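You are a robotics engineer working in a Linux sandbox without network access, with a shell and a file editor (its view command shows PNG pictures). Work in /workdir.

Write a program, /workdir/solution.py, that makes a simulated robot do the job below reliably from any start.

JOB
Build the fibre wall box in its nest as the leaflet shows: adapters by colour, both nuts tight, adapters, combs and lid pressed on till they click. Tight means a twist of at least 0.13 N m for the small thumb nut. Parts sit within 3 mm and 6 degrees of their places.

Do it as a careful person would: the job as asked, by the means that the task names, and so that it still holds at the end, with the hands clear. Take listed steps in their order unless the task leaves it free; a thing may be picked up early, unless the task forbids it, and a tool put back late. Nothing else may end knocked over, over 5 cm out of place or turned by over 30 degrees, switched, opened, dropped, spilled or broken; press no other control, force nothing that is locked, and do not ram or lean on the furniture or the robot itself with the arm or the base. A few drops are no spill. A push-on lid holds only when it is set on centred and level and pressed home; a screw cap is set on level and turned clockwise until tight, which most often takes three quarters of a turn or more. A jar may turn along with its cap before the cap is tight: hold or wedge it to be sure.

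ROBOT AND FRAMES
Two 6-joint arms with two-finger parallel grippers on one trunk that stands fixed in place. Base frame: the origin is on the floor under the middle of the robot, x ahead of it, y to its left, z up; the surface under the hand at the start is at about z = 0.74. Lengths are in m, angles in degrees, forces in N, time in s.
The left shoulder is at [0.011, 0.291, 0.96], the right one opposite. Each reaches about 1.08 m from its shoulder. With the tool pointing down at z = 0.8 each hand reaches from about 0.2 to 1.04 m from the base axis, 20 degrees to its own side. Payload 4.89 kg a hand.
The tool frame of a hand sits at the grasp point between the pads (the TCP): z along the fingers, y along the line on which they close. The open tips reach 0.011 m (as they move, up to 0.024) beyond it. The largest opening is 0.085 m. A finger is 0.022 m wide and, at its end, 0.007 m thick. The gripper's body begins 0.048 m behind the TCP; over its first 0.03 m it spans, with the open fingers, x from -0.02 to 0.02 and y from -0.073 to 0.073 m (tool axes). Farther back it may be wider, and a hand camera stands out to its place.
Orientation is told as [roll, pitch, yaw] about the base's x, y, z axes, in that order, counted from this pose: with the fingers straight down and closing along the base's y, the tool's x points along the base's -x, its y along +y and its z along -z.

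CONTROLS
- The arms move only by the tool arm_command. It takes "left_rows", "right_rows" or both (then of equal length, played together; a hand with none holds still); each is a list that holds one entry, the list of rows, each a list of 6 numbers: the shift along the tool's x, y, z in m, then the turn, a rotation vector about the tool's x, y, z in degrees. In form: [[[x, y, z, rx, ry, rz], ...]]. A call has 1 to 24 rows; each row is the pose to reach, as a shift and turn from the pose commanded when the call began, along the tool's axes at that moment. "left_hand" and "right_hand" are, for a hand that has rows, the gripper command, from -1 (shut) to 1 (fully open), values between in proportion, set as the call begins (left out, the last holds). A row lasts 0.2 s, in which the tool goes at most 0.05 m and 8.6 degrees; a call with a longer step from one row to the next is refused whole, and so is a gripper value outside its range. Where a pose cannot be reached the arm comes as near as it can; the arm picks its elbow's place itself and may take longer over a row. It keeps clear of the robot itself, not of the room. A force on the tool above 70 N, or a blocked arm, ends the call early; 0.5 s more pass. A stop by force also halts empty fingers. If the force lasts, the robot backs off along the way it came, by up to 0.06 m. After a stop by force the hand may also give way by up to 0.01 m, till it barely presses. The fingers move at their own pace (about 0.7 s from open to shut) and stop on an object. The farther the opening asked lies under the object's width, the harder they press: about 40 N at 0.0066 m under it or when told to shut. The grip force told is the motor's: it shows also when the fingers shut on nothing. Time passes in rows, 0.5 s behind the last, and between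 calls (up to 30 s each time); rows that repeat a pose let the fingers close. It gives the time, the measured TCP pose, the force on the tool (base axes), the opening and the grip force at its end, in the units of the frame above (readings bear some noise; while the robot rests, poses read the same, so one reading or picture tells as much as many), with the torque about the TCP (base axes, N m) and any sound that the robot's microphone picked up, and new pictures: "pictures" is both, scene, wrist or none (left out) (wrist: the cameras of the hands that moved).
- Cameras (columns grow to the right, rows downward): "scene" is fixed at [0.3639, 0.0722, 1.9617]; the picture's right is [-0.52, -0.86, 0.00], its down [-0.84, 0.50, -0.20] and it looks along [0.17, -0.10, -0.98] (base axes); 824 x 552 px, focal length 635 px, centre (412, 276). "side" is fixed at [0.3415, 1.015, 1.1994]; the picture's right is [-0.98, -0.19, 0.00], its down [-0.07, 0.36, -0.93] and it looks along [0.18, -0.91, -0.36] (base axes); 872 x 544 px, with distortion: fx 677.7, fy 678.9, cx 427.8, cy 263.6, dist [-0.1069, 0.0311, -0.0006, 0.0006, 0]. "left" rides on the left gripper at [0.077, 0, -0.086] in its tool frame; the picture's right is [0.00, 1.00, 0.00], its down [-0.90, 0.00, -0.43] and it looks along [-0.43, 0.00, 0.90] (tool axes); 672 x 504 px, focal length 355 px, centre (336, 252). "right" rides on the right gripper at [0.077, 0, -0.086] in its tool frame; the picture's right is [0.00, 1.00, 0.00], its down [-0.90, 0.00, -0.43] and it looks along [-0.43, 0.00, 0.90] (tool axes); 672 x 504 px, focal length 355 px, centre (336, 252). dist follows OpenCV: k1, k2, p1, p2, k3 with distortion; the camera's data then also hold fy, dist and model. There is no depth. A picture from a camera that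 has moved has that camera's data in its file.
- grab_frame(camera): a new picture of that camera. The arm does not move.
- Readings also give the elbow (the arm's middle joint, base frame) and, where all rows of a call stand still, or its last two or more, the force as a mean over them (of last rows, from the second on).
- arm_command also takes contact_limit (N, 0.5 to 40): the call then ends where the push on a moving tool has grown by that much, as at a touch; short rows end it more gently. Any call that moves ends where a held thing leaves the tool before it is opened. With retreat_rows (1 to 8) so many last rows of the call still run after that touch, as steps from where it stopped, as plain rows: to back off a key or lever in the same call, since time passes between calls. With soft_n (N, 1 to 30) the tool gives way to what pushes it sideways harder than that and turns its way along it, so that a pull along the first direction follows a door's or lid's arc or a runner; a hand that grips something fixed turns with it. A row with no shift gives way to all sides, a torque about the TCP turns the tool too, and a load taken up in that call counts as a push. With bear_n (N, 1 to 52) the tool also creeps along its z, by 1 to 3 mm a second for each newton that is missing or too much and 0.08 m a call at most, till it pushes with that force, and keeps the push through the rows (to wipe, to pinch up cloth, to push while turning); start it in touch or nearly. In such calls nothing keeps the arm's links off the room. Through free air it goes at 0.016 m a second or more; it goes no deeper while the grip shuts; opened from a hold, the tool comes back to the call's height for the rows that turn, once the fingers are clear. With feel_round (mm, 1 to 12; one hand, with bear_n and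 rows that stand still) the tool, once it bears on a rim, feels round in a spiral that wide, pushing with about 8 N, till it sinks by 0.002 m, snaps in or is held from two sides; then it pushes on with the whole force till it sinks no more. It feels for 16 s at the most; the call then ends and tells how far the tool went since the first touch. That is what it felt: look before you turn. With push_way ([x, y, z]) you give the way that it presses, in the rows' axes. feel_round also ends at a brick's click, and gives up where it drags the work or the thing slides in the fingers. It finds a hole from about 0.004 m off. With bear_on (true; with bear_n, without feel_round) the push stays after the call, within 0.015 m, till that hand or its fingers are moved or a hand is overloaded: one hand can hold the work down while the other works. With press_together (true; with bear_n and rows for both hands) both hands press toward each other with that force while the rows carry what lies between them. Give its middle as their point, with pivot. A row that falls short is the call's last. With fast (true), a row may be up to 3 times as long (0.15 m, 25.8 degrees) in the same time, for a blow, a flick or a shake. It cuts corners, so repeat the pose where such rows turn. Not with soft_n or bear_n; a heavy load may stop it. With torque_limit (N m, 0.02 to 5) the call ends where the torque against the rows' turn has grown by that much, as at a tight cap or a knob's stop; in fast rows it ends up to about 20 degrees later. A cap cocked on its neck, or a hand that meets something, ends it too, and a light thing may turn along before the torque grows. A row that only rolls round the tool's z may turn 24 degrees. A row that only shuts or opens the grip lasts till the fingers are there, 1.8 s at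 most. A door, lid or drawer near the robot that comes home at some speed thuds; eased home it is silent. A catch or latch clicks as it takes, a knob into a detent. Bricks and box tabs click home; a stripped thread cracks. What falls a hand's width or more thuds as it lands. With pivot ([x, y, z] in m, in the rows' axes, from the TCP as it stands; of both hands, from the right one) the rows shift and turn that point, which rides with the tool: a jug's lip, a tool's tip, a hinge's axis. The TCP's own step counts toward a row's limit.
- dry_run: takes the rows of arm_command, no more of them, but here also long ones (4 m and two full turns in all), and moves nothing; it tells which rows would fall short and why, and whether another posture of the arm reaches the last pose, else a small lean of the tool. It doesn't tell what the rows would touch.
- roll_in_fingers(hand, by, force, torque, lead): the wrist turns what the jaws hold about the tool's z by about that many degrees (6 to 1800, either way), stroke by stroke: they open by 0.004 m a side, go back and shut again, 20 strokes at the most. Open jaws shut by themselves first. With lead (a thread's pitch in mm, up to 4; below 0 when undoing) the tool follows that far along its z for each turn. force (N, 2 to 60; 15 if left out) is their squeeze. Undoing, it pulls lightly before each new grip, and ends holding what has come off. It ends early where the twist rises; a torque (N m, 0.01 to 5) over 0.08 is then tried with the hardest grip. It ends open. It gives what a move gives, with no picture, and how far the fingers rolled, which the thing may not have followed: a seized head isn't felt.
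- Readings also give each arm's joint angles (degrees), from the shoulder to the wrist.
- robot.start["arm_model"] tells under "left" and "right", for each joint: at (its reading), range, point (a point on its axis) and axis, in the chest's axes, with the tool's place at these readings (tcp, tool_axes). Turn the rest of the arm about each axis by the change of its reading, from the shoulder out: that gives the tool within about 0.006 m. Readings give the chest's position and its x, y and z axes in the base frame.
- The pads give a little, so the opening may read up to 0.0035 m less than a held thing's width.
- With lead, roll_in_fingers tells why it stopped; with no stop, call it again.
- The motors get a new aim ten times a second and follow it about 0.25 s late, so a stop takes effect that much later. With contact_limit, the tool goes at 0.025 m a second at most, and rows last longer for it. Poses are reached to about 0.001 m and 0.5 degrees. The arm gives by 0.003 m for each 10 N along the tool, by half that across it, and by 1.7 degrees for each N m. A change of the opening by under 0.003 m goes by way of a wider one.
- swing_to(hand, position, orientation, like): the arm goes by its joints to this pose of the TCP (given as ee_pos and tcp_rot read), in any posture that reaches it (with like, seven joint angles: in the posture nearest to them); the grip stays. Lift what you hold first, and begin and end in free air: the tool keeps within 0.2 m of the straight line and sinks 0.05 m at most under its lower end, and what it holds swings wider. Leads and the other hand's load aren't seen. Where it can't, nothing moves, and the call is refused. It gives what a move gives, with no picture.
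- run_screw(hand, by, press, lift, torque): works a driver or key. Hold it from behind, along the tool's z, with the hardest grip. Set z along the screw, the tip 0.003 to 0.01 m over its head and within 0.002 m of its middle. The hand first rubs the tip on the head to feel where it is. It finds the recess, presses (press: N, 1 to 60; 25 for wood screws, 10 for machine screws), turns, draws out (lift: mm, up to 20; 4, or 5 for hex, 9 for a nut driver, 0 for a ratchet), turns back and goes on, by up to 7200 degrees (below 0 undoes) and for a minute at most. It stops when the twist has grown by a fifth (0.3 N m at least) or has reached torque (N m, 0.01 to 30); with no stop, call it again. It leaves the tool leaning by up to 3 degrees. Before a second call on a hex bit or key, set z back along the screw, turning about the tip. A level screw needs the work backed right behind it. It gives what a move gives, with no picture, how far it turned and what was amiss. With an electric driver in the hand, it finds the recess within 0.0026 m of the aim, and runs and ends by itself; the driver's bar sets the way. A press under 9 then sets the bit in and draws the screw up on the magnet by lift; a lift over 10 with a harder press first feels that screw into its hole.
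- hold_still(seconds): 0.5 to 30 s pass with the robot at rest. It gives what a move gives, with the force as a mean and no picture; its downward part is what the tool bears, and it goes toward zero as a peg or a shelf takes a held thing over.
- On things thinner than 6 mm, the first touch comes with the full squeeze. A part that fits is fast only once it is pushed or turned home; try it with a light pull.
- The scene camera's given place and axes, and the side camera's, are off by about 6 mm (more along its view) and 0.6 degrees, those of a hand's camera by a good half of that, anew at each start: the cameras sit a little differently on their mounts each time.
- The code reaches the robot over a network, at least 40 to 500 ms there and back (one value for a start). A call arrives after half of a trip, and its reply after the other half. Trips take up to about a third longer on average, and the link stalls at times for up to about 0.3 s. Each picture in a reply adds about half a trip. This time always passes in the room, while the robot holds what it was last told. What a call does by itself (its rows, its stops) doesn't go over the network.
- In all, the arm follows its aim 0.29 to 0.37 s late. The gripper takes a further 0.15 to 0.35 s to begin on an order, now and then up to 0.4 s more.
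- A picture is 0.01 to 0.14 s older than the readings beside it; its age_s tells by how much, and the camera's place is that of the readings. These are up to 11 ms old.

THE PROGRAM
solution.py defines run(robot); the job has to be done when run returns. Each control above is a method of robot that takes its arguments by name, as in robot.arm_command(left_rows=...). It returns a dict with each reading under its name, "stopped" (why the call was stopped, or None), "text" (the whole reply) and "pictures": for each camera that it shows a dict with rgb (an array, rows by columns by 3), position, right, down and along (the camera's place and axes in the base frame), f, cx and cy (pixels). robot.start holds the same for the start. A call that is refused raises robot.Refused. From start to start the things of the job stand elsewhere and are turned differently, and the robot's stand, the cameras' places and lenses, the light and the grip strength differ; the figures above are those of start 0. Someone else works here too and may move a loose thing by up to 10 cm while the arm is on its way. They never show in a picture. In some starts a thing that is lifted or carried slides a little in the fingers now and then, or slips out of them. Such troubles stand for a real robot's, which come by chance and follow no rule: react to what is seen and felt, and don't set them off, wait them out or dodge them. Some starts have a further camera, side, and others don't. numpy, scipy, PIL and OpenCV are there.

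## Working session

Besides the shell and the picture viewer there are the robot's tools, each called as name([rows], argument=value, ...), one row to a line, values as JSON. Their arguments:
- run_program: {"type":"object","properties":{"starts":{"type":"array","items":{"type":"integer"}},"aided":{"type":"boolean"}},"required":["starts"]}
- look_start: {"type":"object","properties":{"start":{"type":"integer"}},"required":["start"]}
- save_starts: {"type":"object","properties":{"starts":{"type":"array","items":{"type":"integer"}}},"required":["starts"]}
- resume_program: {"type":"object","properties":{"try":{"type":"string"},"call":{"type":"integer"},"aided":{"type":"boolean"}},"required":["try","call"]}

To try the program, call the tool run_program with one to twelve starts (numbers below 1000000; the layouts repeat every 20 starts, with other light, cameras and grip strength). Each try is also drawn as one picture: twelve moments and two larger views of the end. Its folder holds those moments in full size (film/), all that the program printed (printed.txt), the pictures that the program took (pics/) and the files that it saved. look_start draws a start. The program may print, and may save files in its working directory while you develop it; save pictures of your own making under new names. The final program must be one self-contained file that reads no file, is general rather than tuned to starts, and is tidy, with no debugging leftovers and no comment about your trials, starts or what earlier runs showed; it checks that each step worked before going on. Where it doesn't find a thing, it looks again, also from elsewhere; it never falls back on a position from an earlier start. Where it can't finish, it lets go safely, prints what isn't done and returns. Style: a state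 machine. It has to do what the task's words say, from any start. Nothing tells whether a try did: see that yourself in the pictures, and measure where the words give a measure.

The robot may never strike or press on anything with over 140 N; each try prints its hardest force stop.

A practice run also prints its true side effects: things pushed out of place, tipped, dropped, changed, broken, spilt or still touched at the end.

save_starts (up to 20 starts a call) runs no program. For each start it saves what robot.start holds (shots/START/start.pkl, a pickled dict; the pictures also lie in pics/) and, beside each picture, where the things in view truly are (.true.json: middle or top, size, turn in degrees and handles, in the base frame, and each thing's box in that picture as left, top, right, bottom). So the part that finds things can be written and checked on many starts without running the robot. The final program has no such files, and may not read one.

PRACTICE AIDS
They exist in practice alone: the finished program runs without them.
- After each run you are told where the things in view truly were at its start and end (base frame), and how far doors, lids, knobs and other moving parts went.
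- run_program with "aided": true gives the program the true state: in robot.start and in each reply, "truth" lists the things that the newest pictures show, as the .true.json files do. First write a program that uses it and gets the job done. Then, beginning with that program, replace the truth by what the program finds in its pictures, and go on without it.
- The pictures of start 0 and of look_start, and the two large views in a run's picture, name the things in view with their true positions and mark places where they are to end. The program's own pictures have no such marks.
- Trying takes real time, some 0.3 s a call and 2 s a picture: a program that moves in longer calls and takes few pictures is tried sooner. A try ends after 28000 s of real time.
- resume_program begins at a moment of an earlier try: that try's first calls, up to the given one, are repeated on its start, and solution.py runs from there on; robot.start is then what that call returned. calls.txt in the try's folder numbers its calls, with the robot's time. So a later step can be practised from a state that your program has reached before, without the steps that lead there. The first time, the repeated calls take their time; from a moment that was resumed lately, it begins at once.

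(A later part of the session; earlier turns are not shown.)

run_program(starts=[312,313,314,315,316,317,318,319,320,321,322,323], aided=false)

```text
start 312: the program ran to its end; ended at 878 s after 387 calls; force stops 0; side effects: none; picture: runs/028_start312/film.png
truly, at the start (base frame, m): cable grommet middle [0.512, 0.042, 0.747], turned -85.0 degrees; cable grommet middle [0.787, -0.226, 0.747], turned 126.0 degrees; fibre spool middle [0.715, -0.162, 0.747], turned 53.0 degrees; fibre spool middle [0.647, -0.426, 0.747], turned 130.0 degrees; splitter module middle [0.511, -0.153, 0.746], turned -24.0 degrees; cable clamp bar middle [0.389, 0.305, 0.744], turned -35.0 degrees; white splice cassette middle [0.871, -0.321, 0.744], turned 162.0 degrees; cassette cover middle [0.803, 0.051, 0.744], turned -99.0 degrees; blue adapter middle [0.623, -0.121, 0.745], turned -110.0 degrees; blue adapter middle [0.574, -0.293, 0.745], turned -176.0 degrees; green adapter middle [0.73, -0.264, 0.745], turned 1.0 degrees; green adapter middle [0.725, -0.097, 0.745], turned -3.0 degrees; small thumb nut middle [0.612, 0.396, 0.746], turned 162.0 degrees; small thumb nut middle [0.496, 0.386, 0.746], turned -163.0 degrees; splice comb middle [0.523, -0.227, 0.745], turned 165.0 degrees; splice comb middle [0.448, -0.373, 0.745], turned 2.0 degrees
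truly, at the end (base frame, m): cable grommet middle [0.564, 0.087, 0.757], turned -89.0 degrees; cable grommet middle [0.564, 0.121, 0.757], turned -90.0 degrees; fibre spool middle [0.683, 0.117, 0.757], turned 53.0 degrees; fibre spool middle [0.683, -0.027, 0.757], turned -49.0 degrees; splitter module middle [0.683, 0.045, 0.756], turned -90.0 degrees; cable clamp bar middle [0.598, 0.105, 0.76], turned -90.0 degrees; white splice cassette middle [0.684, 0.045, 0.769], turned -90.0 degrees; cassette cover middle [0.683, 0.044, 0.778], turned -90.0 degrees; blue adapter middle [0.597, 0.033, 0.761], turned -90.0 degrees; blue adapter middle [0.597, 0.009, 0.761], turned -90.0 degrees; green adapter middle [0.597, -0.015, 0.761], turned 90.0 degrees; green adapter middle [0.597, -0.039, 0.761], turned 90.0 degrees; small thumb nut middle [0.597, 0.075, 0.77], turned 147.0 degrees; small thumb nut middle [0.597, 0.133, 0.77], turned 178.0 degrees; splice comb middle [0.683, 0.073, 0.774], turned 90.0 degrees; splice comb middle [0.684, 0.017, 0.774], turned 90.0 degrees
thumb nut 1: tightened to 0.18 N m after 6.0 turns
thumb nut 2: tightened to 0.18 N m after 6.0 turns
Setback in APPROACH: the cassette is not where it was
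The box is built.

start 313: the program ran to its end; ended at 813 s after 385 calls; force stops 0; side effects: none; picture: runs/028_start313/film.png
truly, at the start (base frame, m): cable grommet middle [0.651, -0.29, 0.747], turned 168.0 degrees; cable grommet middle [0.616, -0.321, 0.747], turned 179.0 degrees; fibre spool middle [0.996, -0.275, 0.747], turned -117.0 degrees; fibre spool middle [0.661, -0.14, 0.747], turned 8.0 degrees; splitter module middle [0.767, -0.41, 0.746], turned -156.0 degrees; cable clamp bar middle [0.536, 0.107, 0.744], turned 119.0 degrees; white splice cassette middle [0.869, -0.344, 0.744], turned 92.0 degrees; cassette cover middle [0.899, 0.039, 0.744], turned 95.0 degrees; blue adapter middle [0.819, -0.171, 0.745], turned 150.0 degrees; blue adapter middle [0.769, -0.235, 0.745], turned -106.0 degrees; green adapter middle [0.782, -0.323, 0.745], turned -29.0 degrees; green adapter middle [0.696, -0.197, 0.745], turned -102.0 degrees; small thumb nut middle [0.658, 0.211, 0.746], turned 44.0 degrees; small thumb nut middle [0.647, 0.29, 0.746], turned 172.0 degrees; splice comb middle [0.605, -0.251, 0.745], turned 173.0 degrees; splice comb middle [0.545, -0.251, 0.745], turned 154.0 degrees
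truly, at the end (base frame, m): cable grommet middle [0.663, 0.121, 0.757], turned -90.0 degrees; cable grommet middle [0.663, 0.087, 0.757], turned -90.0 degrees; fibre spool middle [0.783, -0.026, 0.757], turned -27.0 degrees; fibre spool middle [0.783, 0.117, 0.757], turned 8.0 degrees; splitter module middle [0.783, 0.045, 0.756], turned -90.0 degrees; cable clamp bar middle [0.698, 0.105, 0.76], turned 90.0 degrees; white splice cassette middle [0.783, 0.045, 0.769], turned 90.0 degrees; cassette cover middle [0.783, 0.045, 0.778], turned -90.0 degrees; blue adapter middle [0.697, 0.009, 0.761], turned -90.0 degrees; blue adapter middle [0.697, 0.033, 0.761], turned -90.0 degrees; green adapter middle [0.697, -0.039, 0.761], turned 90.0 degrees; green adapter middle [0.697, -0.015, 0.761], turned -90.0 degrees; small thumb nut middle [0.697, 0.075, 0.77], turned -64.0 degrees; small thumb nut middle [0.697, 0.133, 0.77], turned 152.0 degrees; splice comb middle [0.783, 0.017, 0.774], turned 89.0 degrees; splice comb middle [0.783, 0.073, 0.774], turned 90.0 degrees
thumb nut 1: tightened to 0.18 N m after 6.0 turns
thumb nut 2: tightened to 0.18 N m after 6.0 turns
The box is built.

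start 314: the program ran to its end; ended at 1080 s after 420 calls; force stops 0; side effects: none; picture: runs/028_start314/film.png
truly, at the start (base frame, m): cable grommet middle [0.67, -0.263, 0.747], turned -104.0 degrees; cable grommet middle [0.804, -0.4, 0.747], turned -77.0 degrees; fibre spool middle [0.559, -0.116, 0.747], turned 75.0 degrees; fibre spool middle [0.831, -0.333, 0.747], turned -9.0 degrees; splitter module middle [0.54, -0.268, 0.746], turned -6.0 degrees; cable clamp bar middle [0.612, 0.071, 0.744], turned 64.0 degrees; white splice cassette middle [0.975, -0.283, 0.744], turned -35.0 degrees; cassette cover middle [0.912, -0.005, 0.744], turned 81.0 degrees; blue adapter middle [0.694, -0.142, 0.745], turned 155.0 degrees; blue adapter middle [0.76, -0.259, 0.745], turned -128.0 degrees; green adapter middle [0.839, -0.278, 0.745], turned -97.0 degrees; green adapter middle [0.843, -0.179, 0.745], turned -81.0 degrees; small thumb nut middle [0.543, 0.17, 0.746], turned 2.0 degrees; small thumb nut middle [0.542, 0.3, 0.746], turned -55.0 degrees; splice comb middle [0.552, -0.216, 0.745], turned -93.0 degrees; splice comb middle [0.691, -0.435, 0.745], turned -157.0 degrees
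truly, at the end (base frame, m): cable grommet middle [0.663, 0.087, 0.757], turned -90.0 degrees; cable grommet middle [0.663, 0.121, 0.757], turned -90.0 degrees; fibre spool middle [0.782, 0.117, 0.757], turned 75.0 degrees; fibre spool middle [0.783, -0.027, 0.757], turned 118.0 degrees; splitter module middle [0.783, 0.045, 0.756], turned 90.0 degrees; cable clamp bar middle [0.697, 0.104, 0.76], turned 90.0 degrees; white splice cassette middle [0.782, 0.045, 0.769], turned 90.0 degrees; cassette cover middle [0.783, 0.045, 0.778], turned 90.0 degrees; blue adapter middle [0.697, 0.009, 0.761], turned -90.0 degrees; blue adapter middle [0.697, 0.033, 0.761], turned -90.0 degrees; green adapter middle [0.697, -0.015, 0.761], turned -90.0 degrees; green adapter middle [0.697, -0.039, 0.761], turned -90.0 degrees; small thumb nut middle [0.697, 0.075, 0.77], turned -104.0 degrees; small thumb nut middle [0.697, 0.133, 0.77], turned -73.0 degrees; splice comb middle [0.782, 0.073, 0.774], turned -91.0 degrees; splice comb middle [0.782, 0.017, 0.774], turned -90.0 degrees
thumb nut 1: tightened to 0.18 N m after 6.0 turns
thumb nut 2: tightened to 0.18 N m after 6.0 turns
Setback in CARRY: stopped in row 15 (right hand): the held thing left the tool; the commanded pose is now the measured one
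Setback in CARRY: stopped in row 10 (left hand): the held thing left the tool; the commanded pose is now the measured one
The box is built.

start 315: the program ran to its end; ended at 810 s after 372 calls; force stops 0; side effects: none; picture: runs/028_start315/film.png
truly, at the start (base frame, m): cable grommet middle [0.565, -0.085, 0.747], turned -103.0 degrees; cable grommet middle [0.564, -0.023, 0.747], turned -73.0 degrees; fibre spool middle [0.471, -0.021, 0.747], turned 153.0 degrees; fibre spool middle [0.728, -0.166, 0.747], turned -81.0 degrees; splitter module middle [0.485, -0.284, 0.746], turned 21.0 degrees; cable clamp bar middle [0.685, 0.209, 0.744], turned 134.0 degrees; white splice cassette middle [0.841, -0.348, 0.744], turned 121.0 degrees; cassette cover middle [0.853, 0.119, 0.744], turned -77.0 degrees; blue adapter middle [0.728, -0.11, 0.745], turned -66.0 degrees; blue adapter middle [0.715, -0.25, 0.745], turned -114.0 degrees; green adapter middle [0.648, -0.361, 0.745], turned -147.0 degrees; green adapter middle [0.652, -0.186, 0.745], turned 50.0 degrees; small thumb nut middle [0.518, 0.274, 0.746], turned -113.0 degrees; small thumb nut middle [0.551, 0.335, 0.746], turned 104.0 degrees; splice comb middle [0.586, -0.168, 0.745], turned 113.0 degrees; splice comb middle [0.598, -0.276, 0.745], turned 125.0 degrees
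truly, at the end (base frame, m): cable grommet middle [0.614, 0.121, 0.757], turned -90.0 degrees; cable grommet middle [0.614, 0.087, 0.757], turned -90.0 degrees; fibre spool middle [0.733, 0.117, 0.757], turned 153.0 degrees; fibre spool middle [0.733, -0.027, 0.757], turned -81.0 degrees; splitter module middle [0.733, 0.045, 0.756], turned 90.0 degrees; cable clamp bar middle [0.648, 0.105, 0.76], turned 90.0 degrees; white splice cassette middle [0.733, 0.045, 0.769], turned 90.0 degrees; cassette cover middle [0.733, 0.044, 0.778], turned -90.0 degrees; blue adapter middle [0.648, 0.033, 0.761], turned -91.0 degrees; blue adapter middle [0.648, 0.009, 0.761], turned -90.0 degrees; green adapter middle [0.648, -0.039, 0.761], turned -90.0 degrees; green adapter middle [0.648, -0.015, 0.761], turned 90.0 degrees; small thumb nut middle [0.648, 0.075, 0.77], turned -128.0 degrees; small thumb nut middle [0.648, 0.133, 0.77], turned 88.0 degrees; splice comb middle [0.733, 0.073, 0.774], turned 90.0 degrees; splice comb middle [0.733, 0.017, 0.774], turned 90.0 degrees
thumb nut 1: tightened to 0.18 N m after 6.0 turns
thumb nut 2: tightened to 0.18 N m after 6.0 turns
Setback in CARRY: the part has slid in the fingers
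The box is built.

start 316: the program ran to its end; ended at 982 s after 433 calls; force stops 0; side effects: none; picture: runs/028_start316/film.png
truly, at the start (base frame, m): cable grommet middle [0.783, -0.176, 0.747], turned -21.0 degrees; cable grommet middle [0.55, 0.069, 0.747], turned 71.0 degrees; fibre spool middle [0.619, 0.123, 0.747], turned 81.0 degrees; fibre spool middle [0.923, -0.351, 0.747], turned -108.0 degrees; splitter module middle [0.834, -0.271, 0.746], turned -51.0 degrees; cable clamp bar middle [0.566, 0.414, 0.744], turned 14.0 degrees; white splice cassette middle [0.897, -0.115, 0.744], turned -92.0 degrees; cassette cover middle [0.919, 0.094, 0.744], turned -86.0 degrees; blue adapter middle [0.621, -0.049, 0.745], turned -54.0 degrees; blue adapter middle [0.635, -0.123, 0.745], turned -119.0 degrees; green adapter middle [0.75, -0.314, 0.745], turned -41.0 degrees; green adapter middle [0.698, -0.218, 0.745], turned -68.0 degrees; small thumb nut middle [0.588, 0.323, 0.746], turned -167.0 degrees; small thumb nut middle [0.624, 0.37, 0.746], turned -88.0 degrees; splice comb middle [0.572, -0.157, 0.745], turned 89.0 degrees; splice comb middle [0.49, -0.213, 0.745], turned -173.0 degrees
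truly, at the end (base frame, m): cable grommet middle [0.663, 0.122, 0.757], turned 90.0 degrees; cable grommet middle [0.663, 0.088, 0.757], turned 90.0 degrees; fibre spool middle [0.782, -0.027, 0.757], turned 156.0 degrees; fibre spool middle [0.783, 0.117, 0.757], turned -18.0 degrees; splitter module middle [0.783, 0.045, 0.756], turned 90.0 degrees; cable clamp bar middle [0.697, 0.105, 0.76], turned -90.0 degrees; white splice cassette middle [0.782, 0.045, 0.769], turned -90.0 degrees; cassette cover middle [0.782, 0.045, 0.778], turned -90.0 degrees; blue adapter middle [0.697, 0.009, 0.761], turned 90.0 degrees; blue adapter middle [0.697, 0.033, 0.761], turned -90.0 degrees; green adapter middle [0.697, -0.039, 0.761], turned 90.0 degrees; green adapter middle [0.697, -0.015, 0.761], turned -90.0 degrees; small thumb nut middle [0.697, 0.075, 0.77], turned 177.0 degrees; small thumb nut middle [0.697, 0.133, 0.77], turned -105.0 degrees; splice comb middle [0.782, 0.017, 0.774], turned 90.0 degrees; splice comb middle [0.782, 0.073, 0.774], turned 90.0 degrees
thumb nut 1: tightened to 0.18 N m after 6.0 turns
thumb nut 2: tightened to 0.18 N m after 6.0 turns
Setback in CARRY: stopped in row 19 (left hand): the held thing left the tool; the commanded pose is now the measured one
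Can't go on: no cassette cover is to be found
Not done: cassette cover, lid

start 317: the program ran to its end; ended at 993 s after 429 calls; force stops 0; side effects: none; picture: runs/028_start317/film.png
truly, at the start (base frame, m): cable grommet middle [0.61, -0.103, 0.747], turned -9.0 degrees; cable grommet middle [0.669, -0.102, 0.747], turned 34.0 degrees; fibre spool middle [0.555, 0.09, 0.747], turned 175.0 degrees; fibre spool middle [0.892, -0.216, 0.747], turned 87.0 degrees; splitter module middle [0.624, -0.308, 0.746], turned 17.0 degrees; cable clamp bar middle [0.676, 0.472, 0.744], turned 0.0 degrees; white splice cassette middle [0.865, -0.404, 0.744], turned -91.0 degrees; cassette cover middle [0.898, -0.024, 0.744], turned -87.0 degrees; blue adapter middle [0.759, -0.153, 0.745], turned -102.0 degrees; blue adapter middle [0.802, -0.199, 0.745], turned -114.0 degrees; green adapter middle [0.812, -0.263, 0.745], turned 21.0 degrees; green adapter middle [0.77, -0.11, 0.745], turned -77.0 degrees; small thumb nut middle [0.723, 0.207, 0.746], turned 12.0 degrees; small thumb nut middle [0.633, 0.272, 0.746], turned -58.0 degrees; splice comb middle [0.534, -0.15, 0.745], turned -134.0 degrees; splice comb middle [0.664, -0.413, 0.745], turned 2.0 degrees
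truly, at the end (base frame, m): cable grommet middle [0.664, 0.087, 0.757], turned -90.0 degrees; cable grommet middle [0.664, 0.121, 0.757], turned 91.0 degrees; fibre spool middle [0.784, 0.117, 0.757], turned 175.0 degrees; fibre spool middle [0.783, -0.027, 0.757], turned 87.0 degrees; splitter module middle [0.783, 0.045, 0.756], turned 90.0 degrees; cable clamp bar middle [0.697, 0.104, 0.76], turned -90.0 degrees; white splice cassette middle [0.784, 0.045, 0.769], turned -90.0 degrees; cassette cover middle [0.783, 0.044, 0.778], turned -90.0 degrees; blue adapter middle [0.697, 0.009, 0.761], turned -90.0 degrees; blue adapter middle [0.697, 0.033, 0.761], turned -90.0 degrees; green adapter middle [0.697, -0.015, 0.761], turned 90.0 degrees; green adapter middle [0.697, -0.039, 0.761], turned -90.0 degrees; small thumb nut middle [0.697, 0.075, 0.77], turned 86.0 degrees; small thumb nut middle [0.697, 0.133, 0.77], turned -74.0 degrees; splice comb middle [0.784, 0.073, 0.774], turned 90.0 degrees; splice comb middle [0.784, 0.017, 0.774], turned 90.0 degrees
thumb nut 1: tightened to 0.18 N m after 6.0 turns
thumb nut 2: tightened to 0.18 N m after 6.0 turns
Setback in CARRY: stopped in row 16 (right hand): the held thing left the tool; the commanded pose is now the measured one
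Setback in CARRY: the part has slid in the fingers
The box is built.

start 318: the program ran to its end; ended at 973 s after 406 calls; force stops 0; side effects: none; picture: runs/028_start318/film.png
truly, at the start (base frame, m): cable grommet middle [0.645, -0.043, 0.747], turned -72.0 degrees; cable grommet middle [0.871, -0.292, 0.747], turned -68.0 degrees; fibre spool middle [0.946, -0.205, 0.747], turned 30.0 degrees; fibre spool middle [0.603, -0.449, 0.747], turned -175.0 degrees; splitter module middle [0.811, -0.368, 0.746], turned -33.0 degrees; cable clamp bar middle [0.697, 0.452, 0.744], turned -56.0 degrees; white splice cassette middle [1.028, -0.315, 0.744], turned 25.0 degrees; cassette cover middle [0.933, -0.006, 0.744], turned -92.0 degrees; blue adapter middle [0.835, -0.184, 0.745], turned 149.0 degrees; blue adapter middle [0.783, -0.164, 0.745], turned -18.0 degrees; green adapter middle [0.68, -0.419, 0.745], turned 3.0 degrees; green adapter middle [0.767, -0.237, 0.745], turned -78.0 degrees; small thumb nut middle [0.641, 0.189, 0.746], turned 67.0 degrees; small thumb nut middle [0.664, 0.338, 0.746], turned 55.0 degrees; splice comb middle [0.709, -0.311, 0.745], turned -121.0 degrees; splice comb middle [0.531, -0.324, 0.745], turned 11.0 degrees
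truly, at the end (base frame, m): cable grommet middle [0.714, 0.037, 0.757], turned -90.0 degrees; cable grommet middle [0.714, 0.071, 0.757], turned 90.0 degrees; fibre spool middle [0.833, -0.077, 0.757], turned 120.0 degrees; fibre spool middle [0.833, 0.067, 0.757], turned 95.0 degrees; splitter module middle [0.833, -0.005, 0.756], turned 90.0 degrees; cable clamp bar middle [0.747, 0.054, 0.76], turned -90.0 degrees; white splice cassette middle [0.833, -0.005, 0.769], turned 90.0 degrees; cassette cover middle [0.834, -0.005, 0.778], turned 90.0 degrees; blue adapter middle [0.747, -0.017, 0.761], turned -90.0 degrees; blue adapter middle [0.747, -0.041, 0.761], turned 90.0 degrees; green adapter middle [0.747, -0.065, 0.761], turned 90.0 degrees; green adapter middle [0.747, -0.089, 0.761], turned -90.0 degrees; small thumb nut middle [0.747, 0.025, 0.77], turned 141.0 degrees; small thumb nut middle [0.747, 0.083, 0.77], turned 37.0 degrees; splice comb middle [0.833, -0.033, 0.774], turned -90.0 degrees; splice comb middle [0.833, 0.023, 0.774], turned -90.0 degrees
thumb nut 1: tightened to 0.18 N m after 6.0 turns
thumb nut 2: tightened to 0.18 N m after 6.0 turns
The box is built.

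start 319: the program ran to its end; ended at 1248 s after 493 calls; force stops 0; side effects: none; picture: runs/028_start319/film.png
truly, at the start (base frame, m): cable grommet middle [0.701, -0.335, 0.747], turned 0.0 degrees; cable grommet middle [0.873, -0.147, 0.747], turned -76.0 degrees; fibre spool middle [0.812, -0.157, 0.747], turned 91.0 degrees; fibre spool middle [0.55, -0.17, 0.747], turned 83.0 degrees; splitter module middle [0.833, -0.391, 0.746], turned -87.0 degrees; cable clamp bar middle [0.651, 0.183, 0.744], turned 178.0 degrees; white splice cassette middle [0.983, -0.288, 0.744], turned -178.0 degrees; cassette cover middle [0.904, -0.003, 0.744], turned -92.0 degrees; blue adapter middle [0.738, -0.126, 0.745], turned -51.0 degrees; blue adapter middle [0.765, -0.23, 0.745], turned 129.0 degrees; green adapter middle [0.645, -0.403, 0.745], turned 153.0 degrees; green adapter middle [0.669, -0.197, 0.745], turned 77.0 degrees; small thumb nut middle [0.577, 0.14, 0.746], turned -48.0 degrees; small thumb nut middle [0.583, 0.255, 0.746], turned -123.0 degrees; splice comb middle [0.548, -0.236, 0.745], turned 152.0 degrees; splice comb middle [0.592, -0.291, 0.745], turned -159.0 degrees
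truly, at the end (base frame, m): cable grommet middle [0.664, 0.087, 0.757], turned 90.0 degrees; cable grommet middle [0.664, 0.121, 0.757], turned -89.0 degrees; fibre spool middle [0.783, -0.027, 0.757], turned 91.0 degrees; fibre spool middle [0.783, 0.117, 0.757], turned 83.0 degrees; splitter module middle [0.783, 0.045, 0.756], turned 90.0 degrees; cable clamp bar middle [0.697, 0.103, 0.76], turned -90.0 degrees; white splice cassette middle [0.783, 0.045, 0.769], turned -90.0 degrees; cassette cover middle [0.783, 0.045, 0.778], turned -90.0 degrees; blue adapter middle [0.697, 0.009, 0.761], turned -91.0 degrees; blue adapter middle [0.697, 0.033, 0.761], turned 90.0 degrees; green adapter middle [0.697, -0.039, 0.761], turned -90.0 degrees; green adapter middle [0.697, -0.015, 0.761], turned 90.0 degrees; small thumb nut middle [0.697, 0.133, 0.77], turned -119.0 degrees; small thumb nut middle [0.697, 0.075, 0.77], turned -142.0 degrees; splice comb middle [0.783, 0.073, 0.774], turned 90.0 degrees; splice comb middle [0.783, 0.017, 0.774], turned -89.0 degrees
Setback in GRASP: the fingers closed to 0 mm, not on the blue adapter
Setback in CARRY: stopped in row 9 (right hand): the held thing left the tool; the commanded pose is now the measured one
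thumb nut 1: tightened to 0.18 N m after 6.0 turns
thumb nut 2: tightened to 0.18 N m after 6.0 turns
Setback in SET_ASIDE: stopped in row 16 (right hand): the held thing left the tool; the commanded pose is now the measured one
The box is built.

start 320: the program ran to its end; ended at 928 s after 403 calls; force stops 0; side effects: none; picture: runs/028_start320/film.png
truly, at the start (base frame, m): cable grommet middle [0.388, -0.058, 0.747], turned 78.0 degrees; cable grommet middle [0.535, -0.247, 0.747], turned -106.0 degrees; fibre spool middle [0.472, -0.027, 0.747], turned 103.0 degrees; fibre spool middle [0.534, -0.411, 0.747], turned 31.0 degrees; splitter module middle [0.725, -0.373, 0.746], turned 86.0 degrees; cable clamp bar middle [0.451, 0.081, 0.744], turned 140.0 degrees; white splice cassette middle [0.878, -0.335, 0.744], turned -95.0 degrees; cassette cover middle [0.796, -0.051, 0.744], turned -104.0 degrees; blue adapter middle [0.68, -0.187, 0.745], turned -114.0 degrees; blue adapter middle [0.538, -0.173, 0.745], turned 112.0 degrees; green adapter middle [0.531, -0.324, 0.745], turned 179.0 degrees; green adapter middle [0.618, -0.121, 0.745], turned -59.0 degrees; small thumb nut middle [0.644, 0.393, 0.746], turned -126.0 degrees; small thumb nut middle [0.418, 0.411, 0.746], turned 50.0 degrees; splice comb middle [0.443, -0.185, 0.745], turned -41.0 degrees; splice comb middle [0.602, -0.362, 0.745], turned -165.0 degrees
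truly, at the end (base frame, m): cable grommet middle [0.563, 0.087, 0.757], turned 90.0 degrees; cable grommet middle [0.563, 0.121, 0.757], turned 90.0 degrees; fibre spool middle [0.683, 0.117, 0.757], turned 104.0 degrees; fibre spool middle [0.682, -0.027, 0.757], turned 121.0 degrees; splitter module middle [0.682, 0.045, 0.756], turned -90.0 degrees; cable clamp bar middle [0.597, 0.104, 0.76], turned 90.0 degrees; white splice cassette middle [0.682, 0.045, 0.769], turned -90.0 degrees; cassette cover middle [0.682, 0.044, 0.778], turned -90.0 degrees; blue adapter middle [0.597, 0.009, 0.761], turned -90.0 degrees; blue adapter middle [0.597, 0.033, 0.761], turned 90.0 degrees; green adapter middle [0.597, -0.039, 0.761], turned -90.0 degrees; green adapter middle [0.597, -0.015, 0.761], turned -90.0 degrees; small thumb nut middle [0.597, 0.075, 0.77], turned -142.0 degrees; small thumb nut middle [0.597, 0.133, 0.77], turned 31.0 degrees; splice comb middle [0.682, 0.073, 0.774], turned -90.0 degrees; splice comb middle [0.682, 0.017, 0.774], turned -90.0 degrees
Setback in CARRY: the part has slid in the fingers
thumb nut 1: tightened to 0.18 N m after 6.0 turns
thumb nut 2: tightened to 0.18 N m after 6.0 turns
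The box is built.

start 321: the program ran to its end; ended at 984 s after 433 calls; force stops 0; side effects: none; picture: runs/028_start321/film.png
truly, at the start (base frame, m): cable grommet middle [0.418, -0.209, 0.747], turned 82.0 degrees; cable grommet middle [0.527, -0.15, 0.747], turned -166.0 degrees; fibre spool middle [0.55, -0.061, 0.747], turned 38.0 degrees; fibre spool middle [0.759, -0.463, 0.747], turned 122.0 degrees; splitter module middle [0.765, -0.199, 0.746], turned -163.0 degrees; cable clamp bar middle [0.61, 0.348, 0.744], turned -117.0 degrees; white splice cassette middle [0.873, -0.159, 0.744], turned 89.0 degrees; cassette cover middle [0.844, 0.028, 0.744], turned -89.0 degrees; blue adapter middle [0.678, -0.187, 0.745], turned -106.0 degrees; blue adapter middle [0.631, -0.315, 0.745], turned -145.0 degrees; green adapter middle [0.798, -0.286, 0.745], turned -154.0 degrees; green adapter middle [0.619, -0.264, 0.745], turned -102.0 degrees; small thumb nut middle [0.584, 0.206, 0.746], turned -93.0 degrees; small thumb nut middle [0.467, 0.274, 0.746], turned -1.0 degrees; splice comb middle [0.608, -0.203, 0.745], turned 177.0 degrees; splice comb middle [0.666, -0.381, 0.745], turned 50.0 degrees
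truly, at the end (base frame, m): cable grommet middle [0.614, 0.038, 0.757], turned 90.0 degrees; cable grommet middle [0.614, 0.072, 0.757], turned -90.0 degrees; fibre spool middle [0.733, 0.068, 0.757], turned 38.0 degrees; fibre spool middle [0.732, -0.076, 0.757], turned -149.0 degrees; splitter module middle [0.732, -0.004, 0.756], turned -90.0 degrees; cable clamp bar middle [0.647, 0.055, 0.76], turned 91.0 degrees; white splice cassette middle [0.732, -0.005, 0.769], turned 90.0 degrees; cassette cover middle [0.733, -0.004, 0.778], turned -90.0 degrees; blue adapter middle [0.647, -0.016, 0.761], turned -90.0 degrees; blue adapter middle [0.647, -0.04, 0.761], turned -90.0 degrees; green adapter middle [0.647, -0.088, 0.761], turned -90.0 degrees; green adapter middle [0.647, -0.064, 0.761], turned -90.0 degrees; small thumb nut middle [0.647, 0.026, 0.77], turned -23.0 degrees; small thumb nut middle [0.647, 0.084, 0.77], turned -45.0 degrees; splice comb middle [0.732, 0.023, 0.774], turned 90.0 degrees; splice comb middle [0.732, -0.033, 0.774], turned 90.0 degrees
Setback in CARRY: stopped in row 20 (left hand): the held thing left the tool; the commanded pose is now the measured one
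Setback in APPROACH: the clamp bar is not where it was
thumb nut 1: tightened to 0.18 N m after 6.0 turns
Setback in CARRY: stopped in row 11 (left hand): the held thing left the tool; the commanded pose is now the measured one
thumb nut 2: tightened to 0.18 N m after 6.0 turns
The box is built.

start 322: the program ran to its end; ended at 939 s after 428 calls; force stops 0; side effects: none; picture: runs/028_start322/film.png
truly, at the start (base frame, m): cable grommet middle [0.631, 0.106, 0.747], turned 109.0 degrees; cable grommet middle [0.925, -0.466, 0.747], turned 19.0 degrees; fibre spool middle [0.805, -0.353, 0.747], turned 1.0 degrees; fibre spool middle [0.701, -0.152, 0.747], turned -77.0 degrees; splitter module middle [0.799, -0.473, 0.746], turned -20.0 degrees; cable clamp bar middle [0.686, 0.268, 0.744], turned -136.0 degrees; white splice cassette middle [1.049, -0.29, 0.744], turned 161.0 degrees; cassette cover middle [0.954, 0.014, 0.744], turned -102.0 degrees; blue adapter middle [0.92, -0.122, 0.745], turned 41.0 degrees; blue adapter middle [0.814, -0.285, 0.745], turned 131.0 degrees; green adapter middle [0.634, -0.209, 0.745], turned 118.0 degrees; green adapter middle [0.865, -0.175, 0.745], turned -96.0 degrees; small thumb nut middle [0.668, 0.377, 0.746], turned -108.0 degrees; small thumb nut middle [0.581, 0.341, 0.746], turned -130.0 degrees; splice comb middle [0.525, -0.148, 0.745], turned 143.0 degrees; splice comb middle [0.522, -0.251, 0.745], turned -109.0 degrees
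truly, at the end (base frame, m): cable grommet middle [0.713, 0.087, 0.757], turned 90.0 degrees; cable grommet middle [0.714, 0.121, 0.757], turned 90.0 degrees; fibre spool middle [0.833, -0.027, 0.757], turned 91.0 degrees; fibre spool middle [0.833, 0.117, 0.757], turned -166.0 degrees; splitter module middle [0.833, 0.045, 0.756], turned 90.0 degrees; cable clamp bar middle [0.746, 0.103, 0.76], turned 90.0 degrees; white splice cassette middle [0.833, 0.046, 0.769], turned -90.0 degrees; cassette cover middle [0.833, 0.045, 0.778], turned 90.0 degrees; blue adapter middle [0.747, 0.009, 0.761], turned 90.0 degrees; blue adapter middle [0.747, 0.033, 0.761], turned -90.0 degrees; green adapter middle [0.747, -0.039, 0.761], turned 90.0 degrees; green adapter middle [0.747, -0.015, 0.761], turned -89.0 degrees; small thumb nut middle [0.747, 0.133, 0.77], turned -135.0 degrees; small thumb nut middle [0.747, 0.075, 0.77], turned -144.0 degrees; splice comb middle [0.833, 0.074, 0.774], turned 90.0 degrees; splice comb middle [0.833, 0.018, 0.774], turned -90.0 degrees
Setback in APPROACH: the blue adapter is not where it was
thumb nut 1: tightened to 0.18 N m after 6.0 turns
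thumb nut 2: tightened to 0.18 N m after 6.0 turns
The box is built.

start 323: the program ran to its end; ended at 955 s after 396 calls; force stops 0; side effects: none; picture: runs/028_start323/film.png
truly, at the start (base frame, m): cable grommet middle [0.538, 0.129, 0.747], turned -50.0 degrees; cable grommet middle [0.797, -0.456, 0.747], turned 33.0 degrees; fibre spool middle [0.876, -0.375, 0.747], turned 122.0 degrees; fibre spool middle [0.599, 0.133, 0.747], turned -24.0 degrees; splitter module middle [0.549, -0.41, 0.746], turned 77.0 degrees; cable clamp bar middle [0.692, 0.258, 0.744], turned -109.0 degrees; white splice cassette middle [0.939, -0.28, 0.744], turned -174.0 degrees; cassette cover middle [0.904, 0.006, 0.744], turned 108.0 degrees; blue adapter middle [0.786, -0.202, 0.745], turned -157.0 degrees; blue adapter middle [0.723, -0.248, 0.745], turned -107.0 degrees; green adapter middle [0.627, -0.316, 0.745], turned -118.0 degrees; green adapter middle [0.612, -0.122, 0.745], turned 65.0 degrees; small thumb nut middle [0.517, 0.224, 0.746], turned 177.0 degrees; small thumb nut middle [0.468, 0.283, 0.746], turned 103.0 degrees; splice comb middle [0.47, -0.118, 0.745], turned 142.0 degrees; splice comb middle [0.651, -0.367, 0.745], turned 123.0 degrees
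truly, at the end (base frame, m): cable grommet middle [0.664, 0.087, 0.757], turned -89.0 degrees; cable grommet middle [0.664, 0.121, 0.757], turned 90.0 degrees; fibre spool middle [0.784, -0.028, 0.757], turned -148.0 degrees; fibre spool middle [0.783, 0.116, 0.757], turned -24.0 degrees; splitter module middle [0.783, 0.044, 0.756], turned 90.0 degrees; cable clamp bar middle [0.697, 0.103, 0.76], turned 89.0 degrees; white splice cassette middle [0.783, 0.044, 0.769], turned -90.0 degrees; cassette cover middle [0.784, 0.044, 0.778], turned -90.0 degrees; blue adapter middle [0.697, 0.033, 0.761], turned -90.0 degrees; blue adapter middle [0.697, 0.009, 0.761], turned -89.0 degrees; green adapter middle [0.698, -0.039, 0.761], turned -90.0 degrees; green adapter middle [0.698, -0.015, 0.761], turned 90.0 degrees; small thumb nut middle [0.697, 0.075, 0.77], turned -114.0 degrees; small thumb nut middle [0.697, 0.133, 0.77], turned 76.0 degrees; splice comb middle [0.783, 0.072, 0.774], turned 90.0 degrees; splice comb middle [0.784, 0.016, 0.774], turned 90.0 degrees
thumb nut 1: tightened to 0.18 N m after 6.0 turns
thumb nut 2: tightened to 0.18 N m after 6.0 turns
The box is built.
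```

```bash
cd /workdir
tail -70 runs/028_start316/calls.txt | cut -c1-220; ls runs/028_start316/pics | tail -40; cat sheet.py; cat clean.py; cat ends.py
```

```text
364 817.1 s arm_command
365 819.3 s arm_command
366 820.3 s arm_command
367 822.7 s arm_command
368 825.7 s arm_command
369 826.6 s arm_command
370 828.5 s arm_command
371 829.4 s arm_command
372 831.7 s arm_command
373 832.6 s arm_command
374 834.7 s arm_command
375 840.9 s arm_command
376 841.9 s arm_command
377 847.6 s arm_command
378 849.4 s arm_command
379 850.4 s arm_command
380 852.7 s arm_command
381 853.7 s arm_command
382 858.6 s arm_command
383 859.6 s arm_command
384 866.6 s arm_command
385 869.3 s arm_command
386 870.3 s arm_command
387 872.1 s arm_command
388 873.1 s arm_command
389 875.3 s arm_command
390 876.3 s arm_command
391 878.1 s arm_command
392 880.9 s arm_command
393 881.8 s arm_command
394 883.7 s arm_command
395 884.6 s arm_command
396 886.9 s arm_command
397 887.8 s arm_command
398 889.3 s arm_command
399 896.2 s arm_command
400 897.2 s arm_command
401 903.0 s arm_command
402 904.5 s arm_command
403 905.5 s arm_command
404 907.8 s arm_command
405 908.8 s arm_command
406 913.8 s arm_command
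407 914.7 s arm_command
408 922.8 s arm_command
409 925.8 s arm_command
410 926.7 s arm_command
411 928.6 s arm_command
412 929.5 s arm_command
413 931.8 s arm_command
414 932.7 s arm_command
415 934.8 s arm_command
416 937.5 s arm_command
417 938.5 s arm_command
418 940.4 s arm_command
419 941.3 s arm_command
420 943.6 s arm_command
421 944.5 s arm_command
422 946.0 s arm_command
423 953.4 s arm_command
424 954.9 s arm_command
425 955.9 s arm_command
426 961.6 s arm_command
427 963.5 s arm_command
428 964.5 s arm_command
429 966.8 s arm_command
430 967.8 s arm_command
431 972.8 s arm_command
432 973.7 s arm_command
433 981.8 s arm_command
438_left.json
438_left.png
440_left.json
440_left.png
442_left.json
442_left.png
445_right.json
445_right.png
447_right.json
447_right.png
449_right.json
449_right.png
452_left.json
452_left.png
455_left.json
455_left.png
458_left.json
458_left.png
460_left.json
460_left.png
463_left.json
463_left.png
465_left.json
465_left.png
467_left.json
467_left.png
470_right.json
470_right.png
472_right.json
472_right.png
474_right.json
474_right.png
479_left.json
479_left.png
482_left.json
482_left.png
484_left.json
484_left.png
486_left.json
486_left.png
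import sys,glob,os
from PIL import Image,ImageDraw
P=sorted(p for p in glob.glob(f'runs/{sys.argv[1]}/pics/*.png') if not os.path.basename(p).startswith('000'))
a,b=int(sys.argv[2]),int(sys.argv[3]); n=int(sys.argv[4]) if len(sys.argv)>4 else 10; w=1920//n; h=w*3//4
P=P[a:b]; W=Image.new('RGB',(n*w,((len(P)+n-1)//n)*h))
for i,p in enumerate(P):
    W.paste(Image.open(p).convert('RGB').resize((w,h),Image.LANCZOS),(i%n*w,i//n*h)); ImageDraw.Draw(W).text((i%n*w+3,i//n*h+2),f'{a+i} '+os.path.basename(p)[:-4],fill='yellow')
W.save('v/a.png'); print(len(P))
# offline replay of the survey of a CLEAN run (no log.pkl): views from pics/*.json
from lib import *
exec(open('src/f_job.py').read())
np.set_printoptions(precision=1,suppress=True,linewidth=200)
_e=pickle.load(open('runs/018_start90/log.pkl','rb'))[0]
_v=View(dict(_e['pic'],rgb=np.zeros((504,672,3),np.uint8)))
MOUNT=Pose(*_e['tool']).inv()@_v.told
def files(run):
    F=[f for f in glob.glob(f'runs/{run}/pics/*.png') if '/000_' not in f]
    return sorted(F,key=lambda f:int(f.split('/')[-1].split('_')[0]))
def cview(f,me,opening=85.):
    pic=dict(json.load(open(f[:-4]+'.json')),rgb=cv2.imread(f)[...,::-1]); told=View(pic).told
    return View(pic,me,opening,told@MOUNT.inv())
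def hand(f): return f.split('_')[-1][:-4]
SUP=[]; _fb=fit_box
def _fit_box(*a):
    r=_fb(*a); SUP.append(r[1]); return r
import lib; lib.fit_box=_fit_box
def replay(run):
    F=files(run); ME={'left':np.zeros(6),'right':np.zeros(6)}
    V=[cview(f,ME[hand(f)]) for f in F[:16]]
    B={}; S={}; N=[]; VV={'left':V[:3],'right':V[3:6]}; T={h:bench_tone(VV[h]) for h in VV}; nest=find_nest(VV,T)
    for h,a,c in (('left',V[:3],V[6:11]),('right',V[3:6],V[11:16])):
        SUP.clear(); B[h]=calibrate(c,T[h],nest); S[h]=max(SUP); N.append(len(SUP))
    charts=[Chart(v,T[hand(f)],B[hand(f)].p[2]) for v,f in zip(V[:6],F)]
    sc=Scene(B['left'],Bench(charts,B['left']))
    for c in charts: sc.update(c)
    kinds=[s.kind for s in STEPS]; miss={k.name for k in kinds if len(sc.parts(k))!=kinds.count(k)}
    return dict(N=N,S=S,nest=nest,F=F,ME=ME,B=B,T=T,charts=charts,scene=sc,missing=miss)
if __name__=='__main__':
    for d in sorted(sum([glob.glob('runs/'+a+'*') for a in sys.argv[1:]],[])):
        r=replay(d[5:]); print(d,r['missing'],r['N'],{h:round(s,2) for h,s in r['S'].items()},len(r['scene'].loose),flush=True)
import sys,glob,os
from PIL import Image,ImageDraw
D=sorted(glob.glob(f'runs/{sys.argv[1]}_*')); W=Image.new('RGB',(4*480,((len(D)+3)//4)*560))
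for i,d in enumerate(D):
    f=sorted(glob.glob(d+'/film/*.png'))[-1]; im=Image.open(f).convert('RGB'); im.thumbnail((480,300))
    p=sorted(glob.glob(d+'/pics/*.png'))[-1]; h=Image.open(p).convert('RGB'); h.thumbnail((480,260))
    W.paste(im,(i%4*480,i//4*560)); W.paste(h,(i%4*480,i//4*560+300)); ImageDraw.Draw(W).text((i%4*480+4,i//4*560+4),os.path.basename(d),fill='yellow')
W.save('v/a.png')
```

View /workdir/runs/028_start316/film.png

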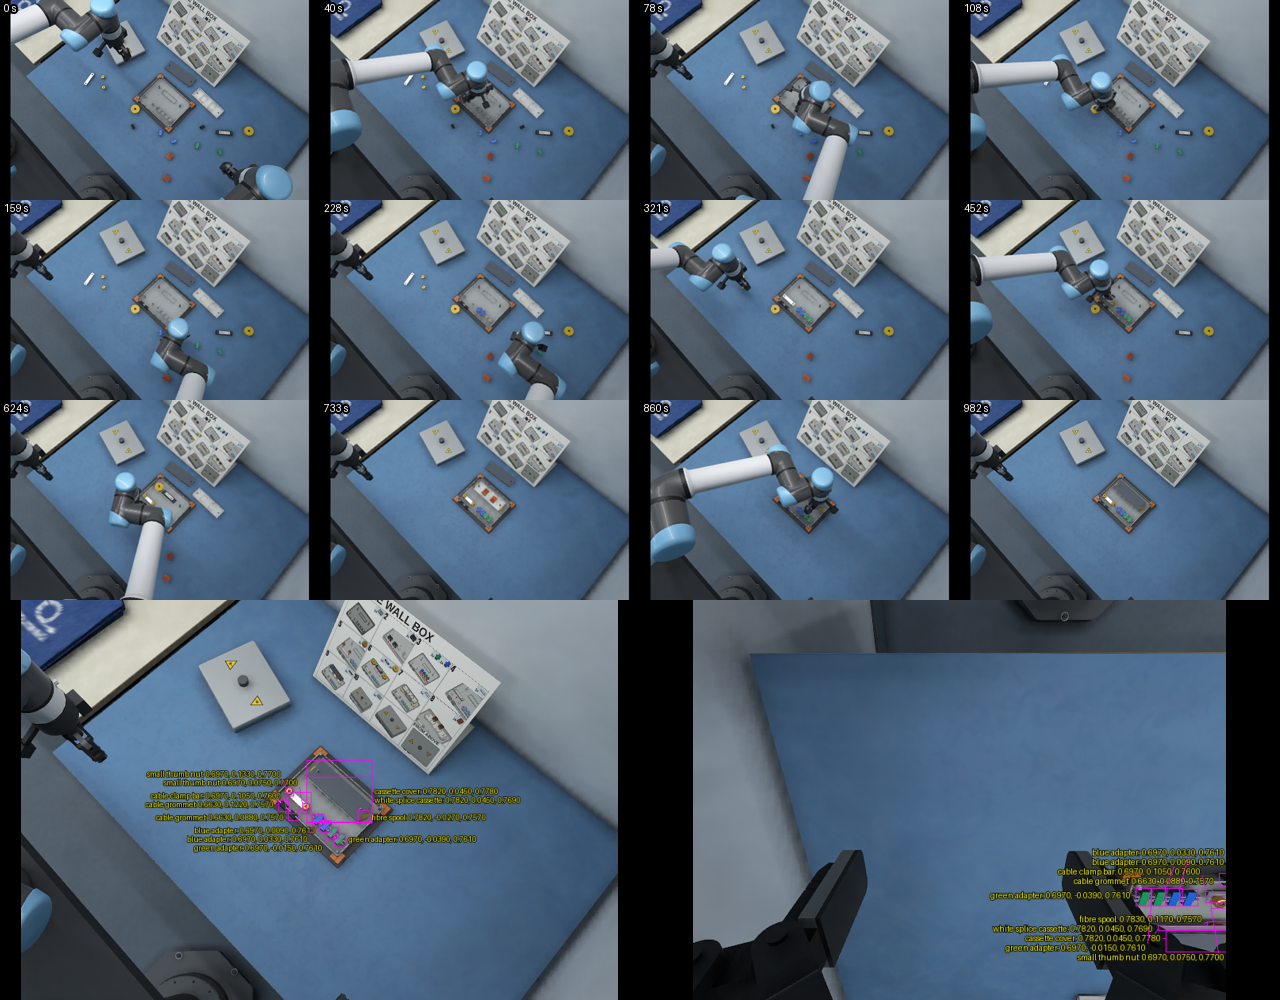

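```bash
cd /workdir; python3 sheet.py 028_start316 0 300 10 >/dev/null; ls runs/028_start316/pics/*.png | wc -l; python3 sheet.py 028_start316 78 108 6; ls runs/028_start316/film; sed -n 335,364p runs/028_start316/calls.txt
```

```text
120
30
00_0s.png
01_40s.png
02_78s.png
03_108s.png
04_159s.png
05_228s.png
06_321s.png
07_452s.png
08_624s.png
09_733s.png
10_860s.png
11_982s.png
335 745.1 s arm_command
336 747.1 s arm_command
337 751.8 s arm_command
338 754.9 s arm_command
339 756.4 s arm_command
340 758.0 s arm_command
341 759.5 s arm_command
342 760.5 s arm_command
343 762.2 s arm_command
344 765.6 s arm_command
345 767.3 s arm_command
346 769.2 s arm_command
347 774.5 s arm_command
348 776.0 s arm_command
349 777.2 s arm_command
350 782.8 s arm_command
351 785.0 s arm_command
352 785.9 s arm_command
353 791.7 s arm_command
354 793.2 s arm_command
355 794.2 s arm_command
356 796.5 s arm_command
357 797.5 s arm_command
358 802.5 s arm_command
359 803.4 s arm_command
360 810.2 s arm_command
361 813.3 s arm_command
362 814.3 s arm_command
363 816.1 s arm_command
364 817.1 s arm_command
```

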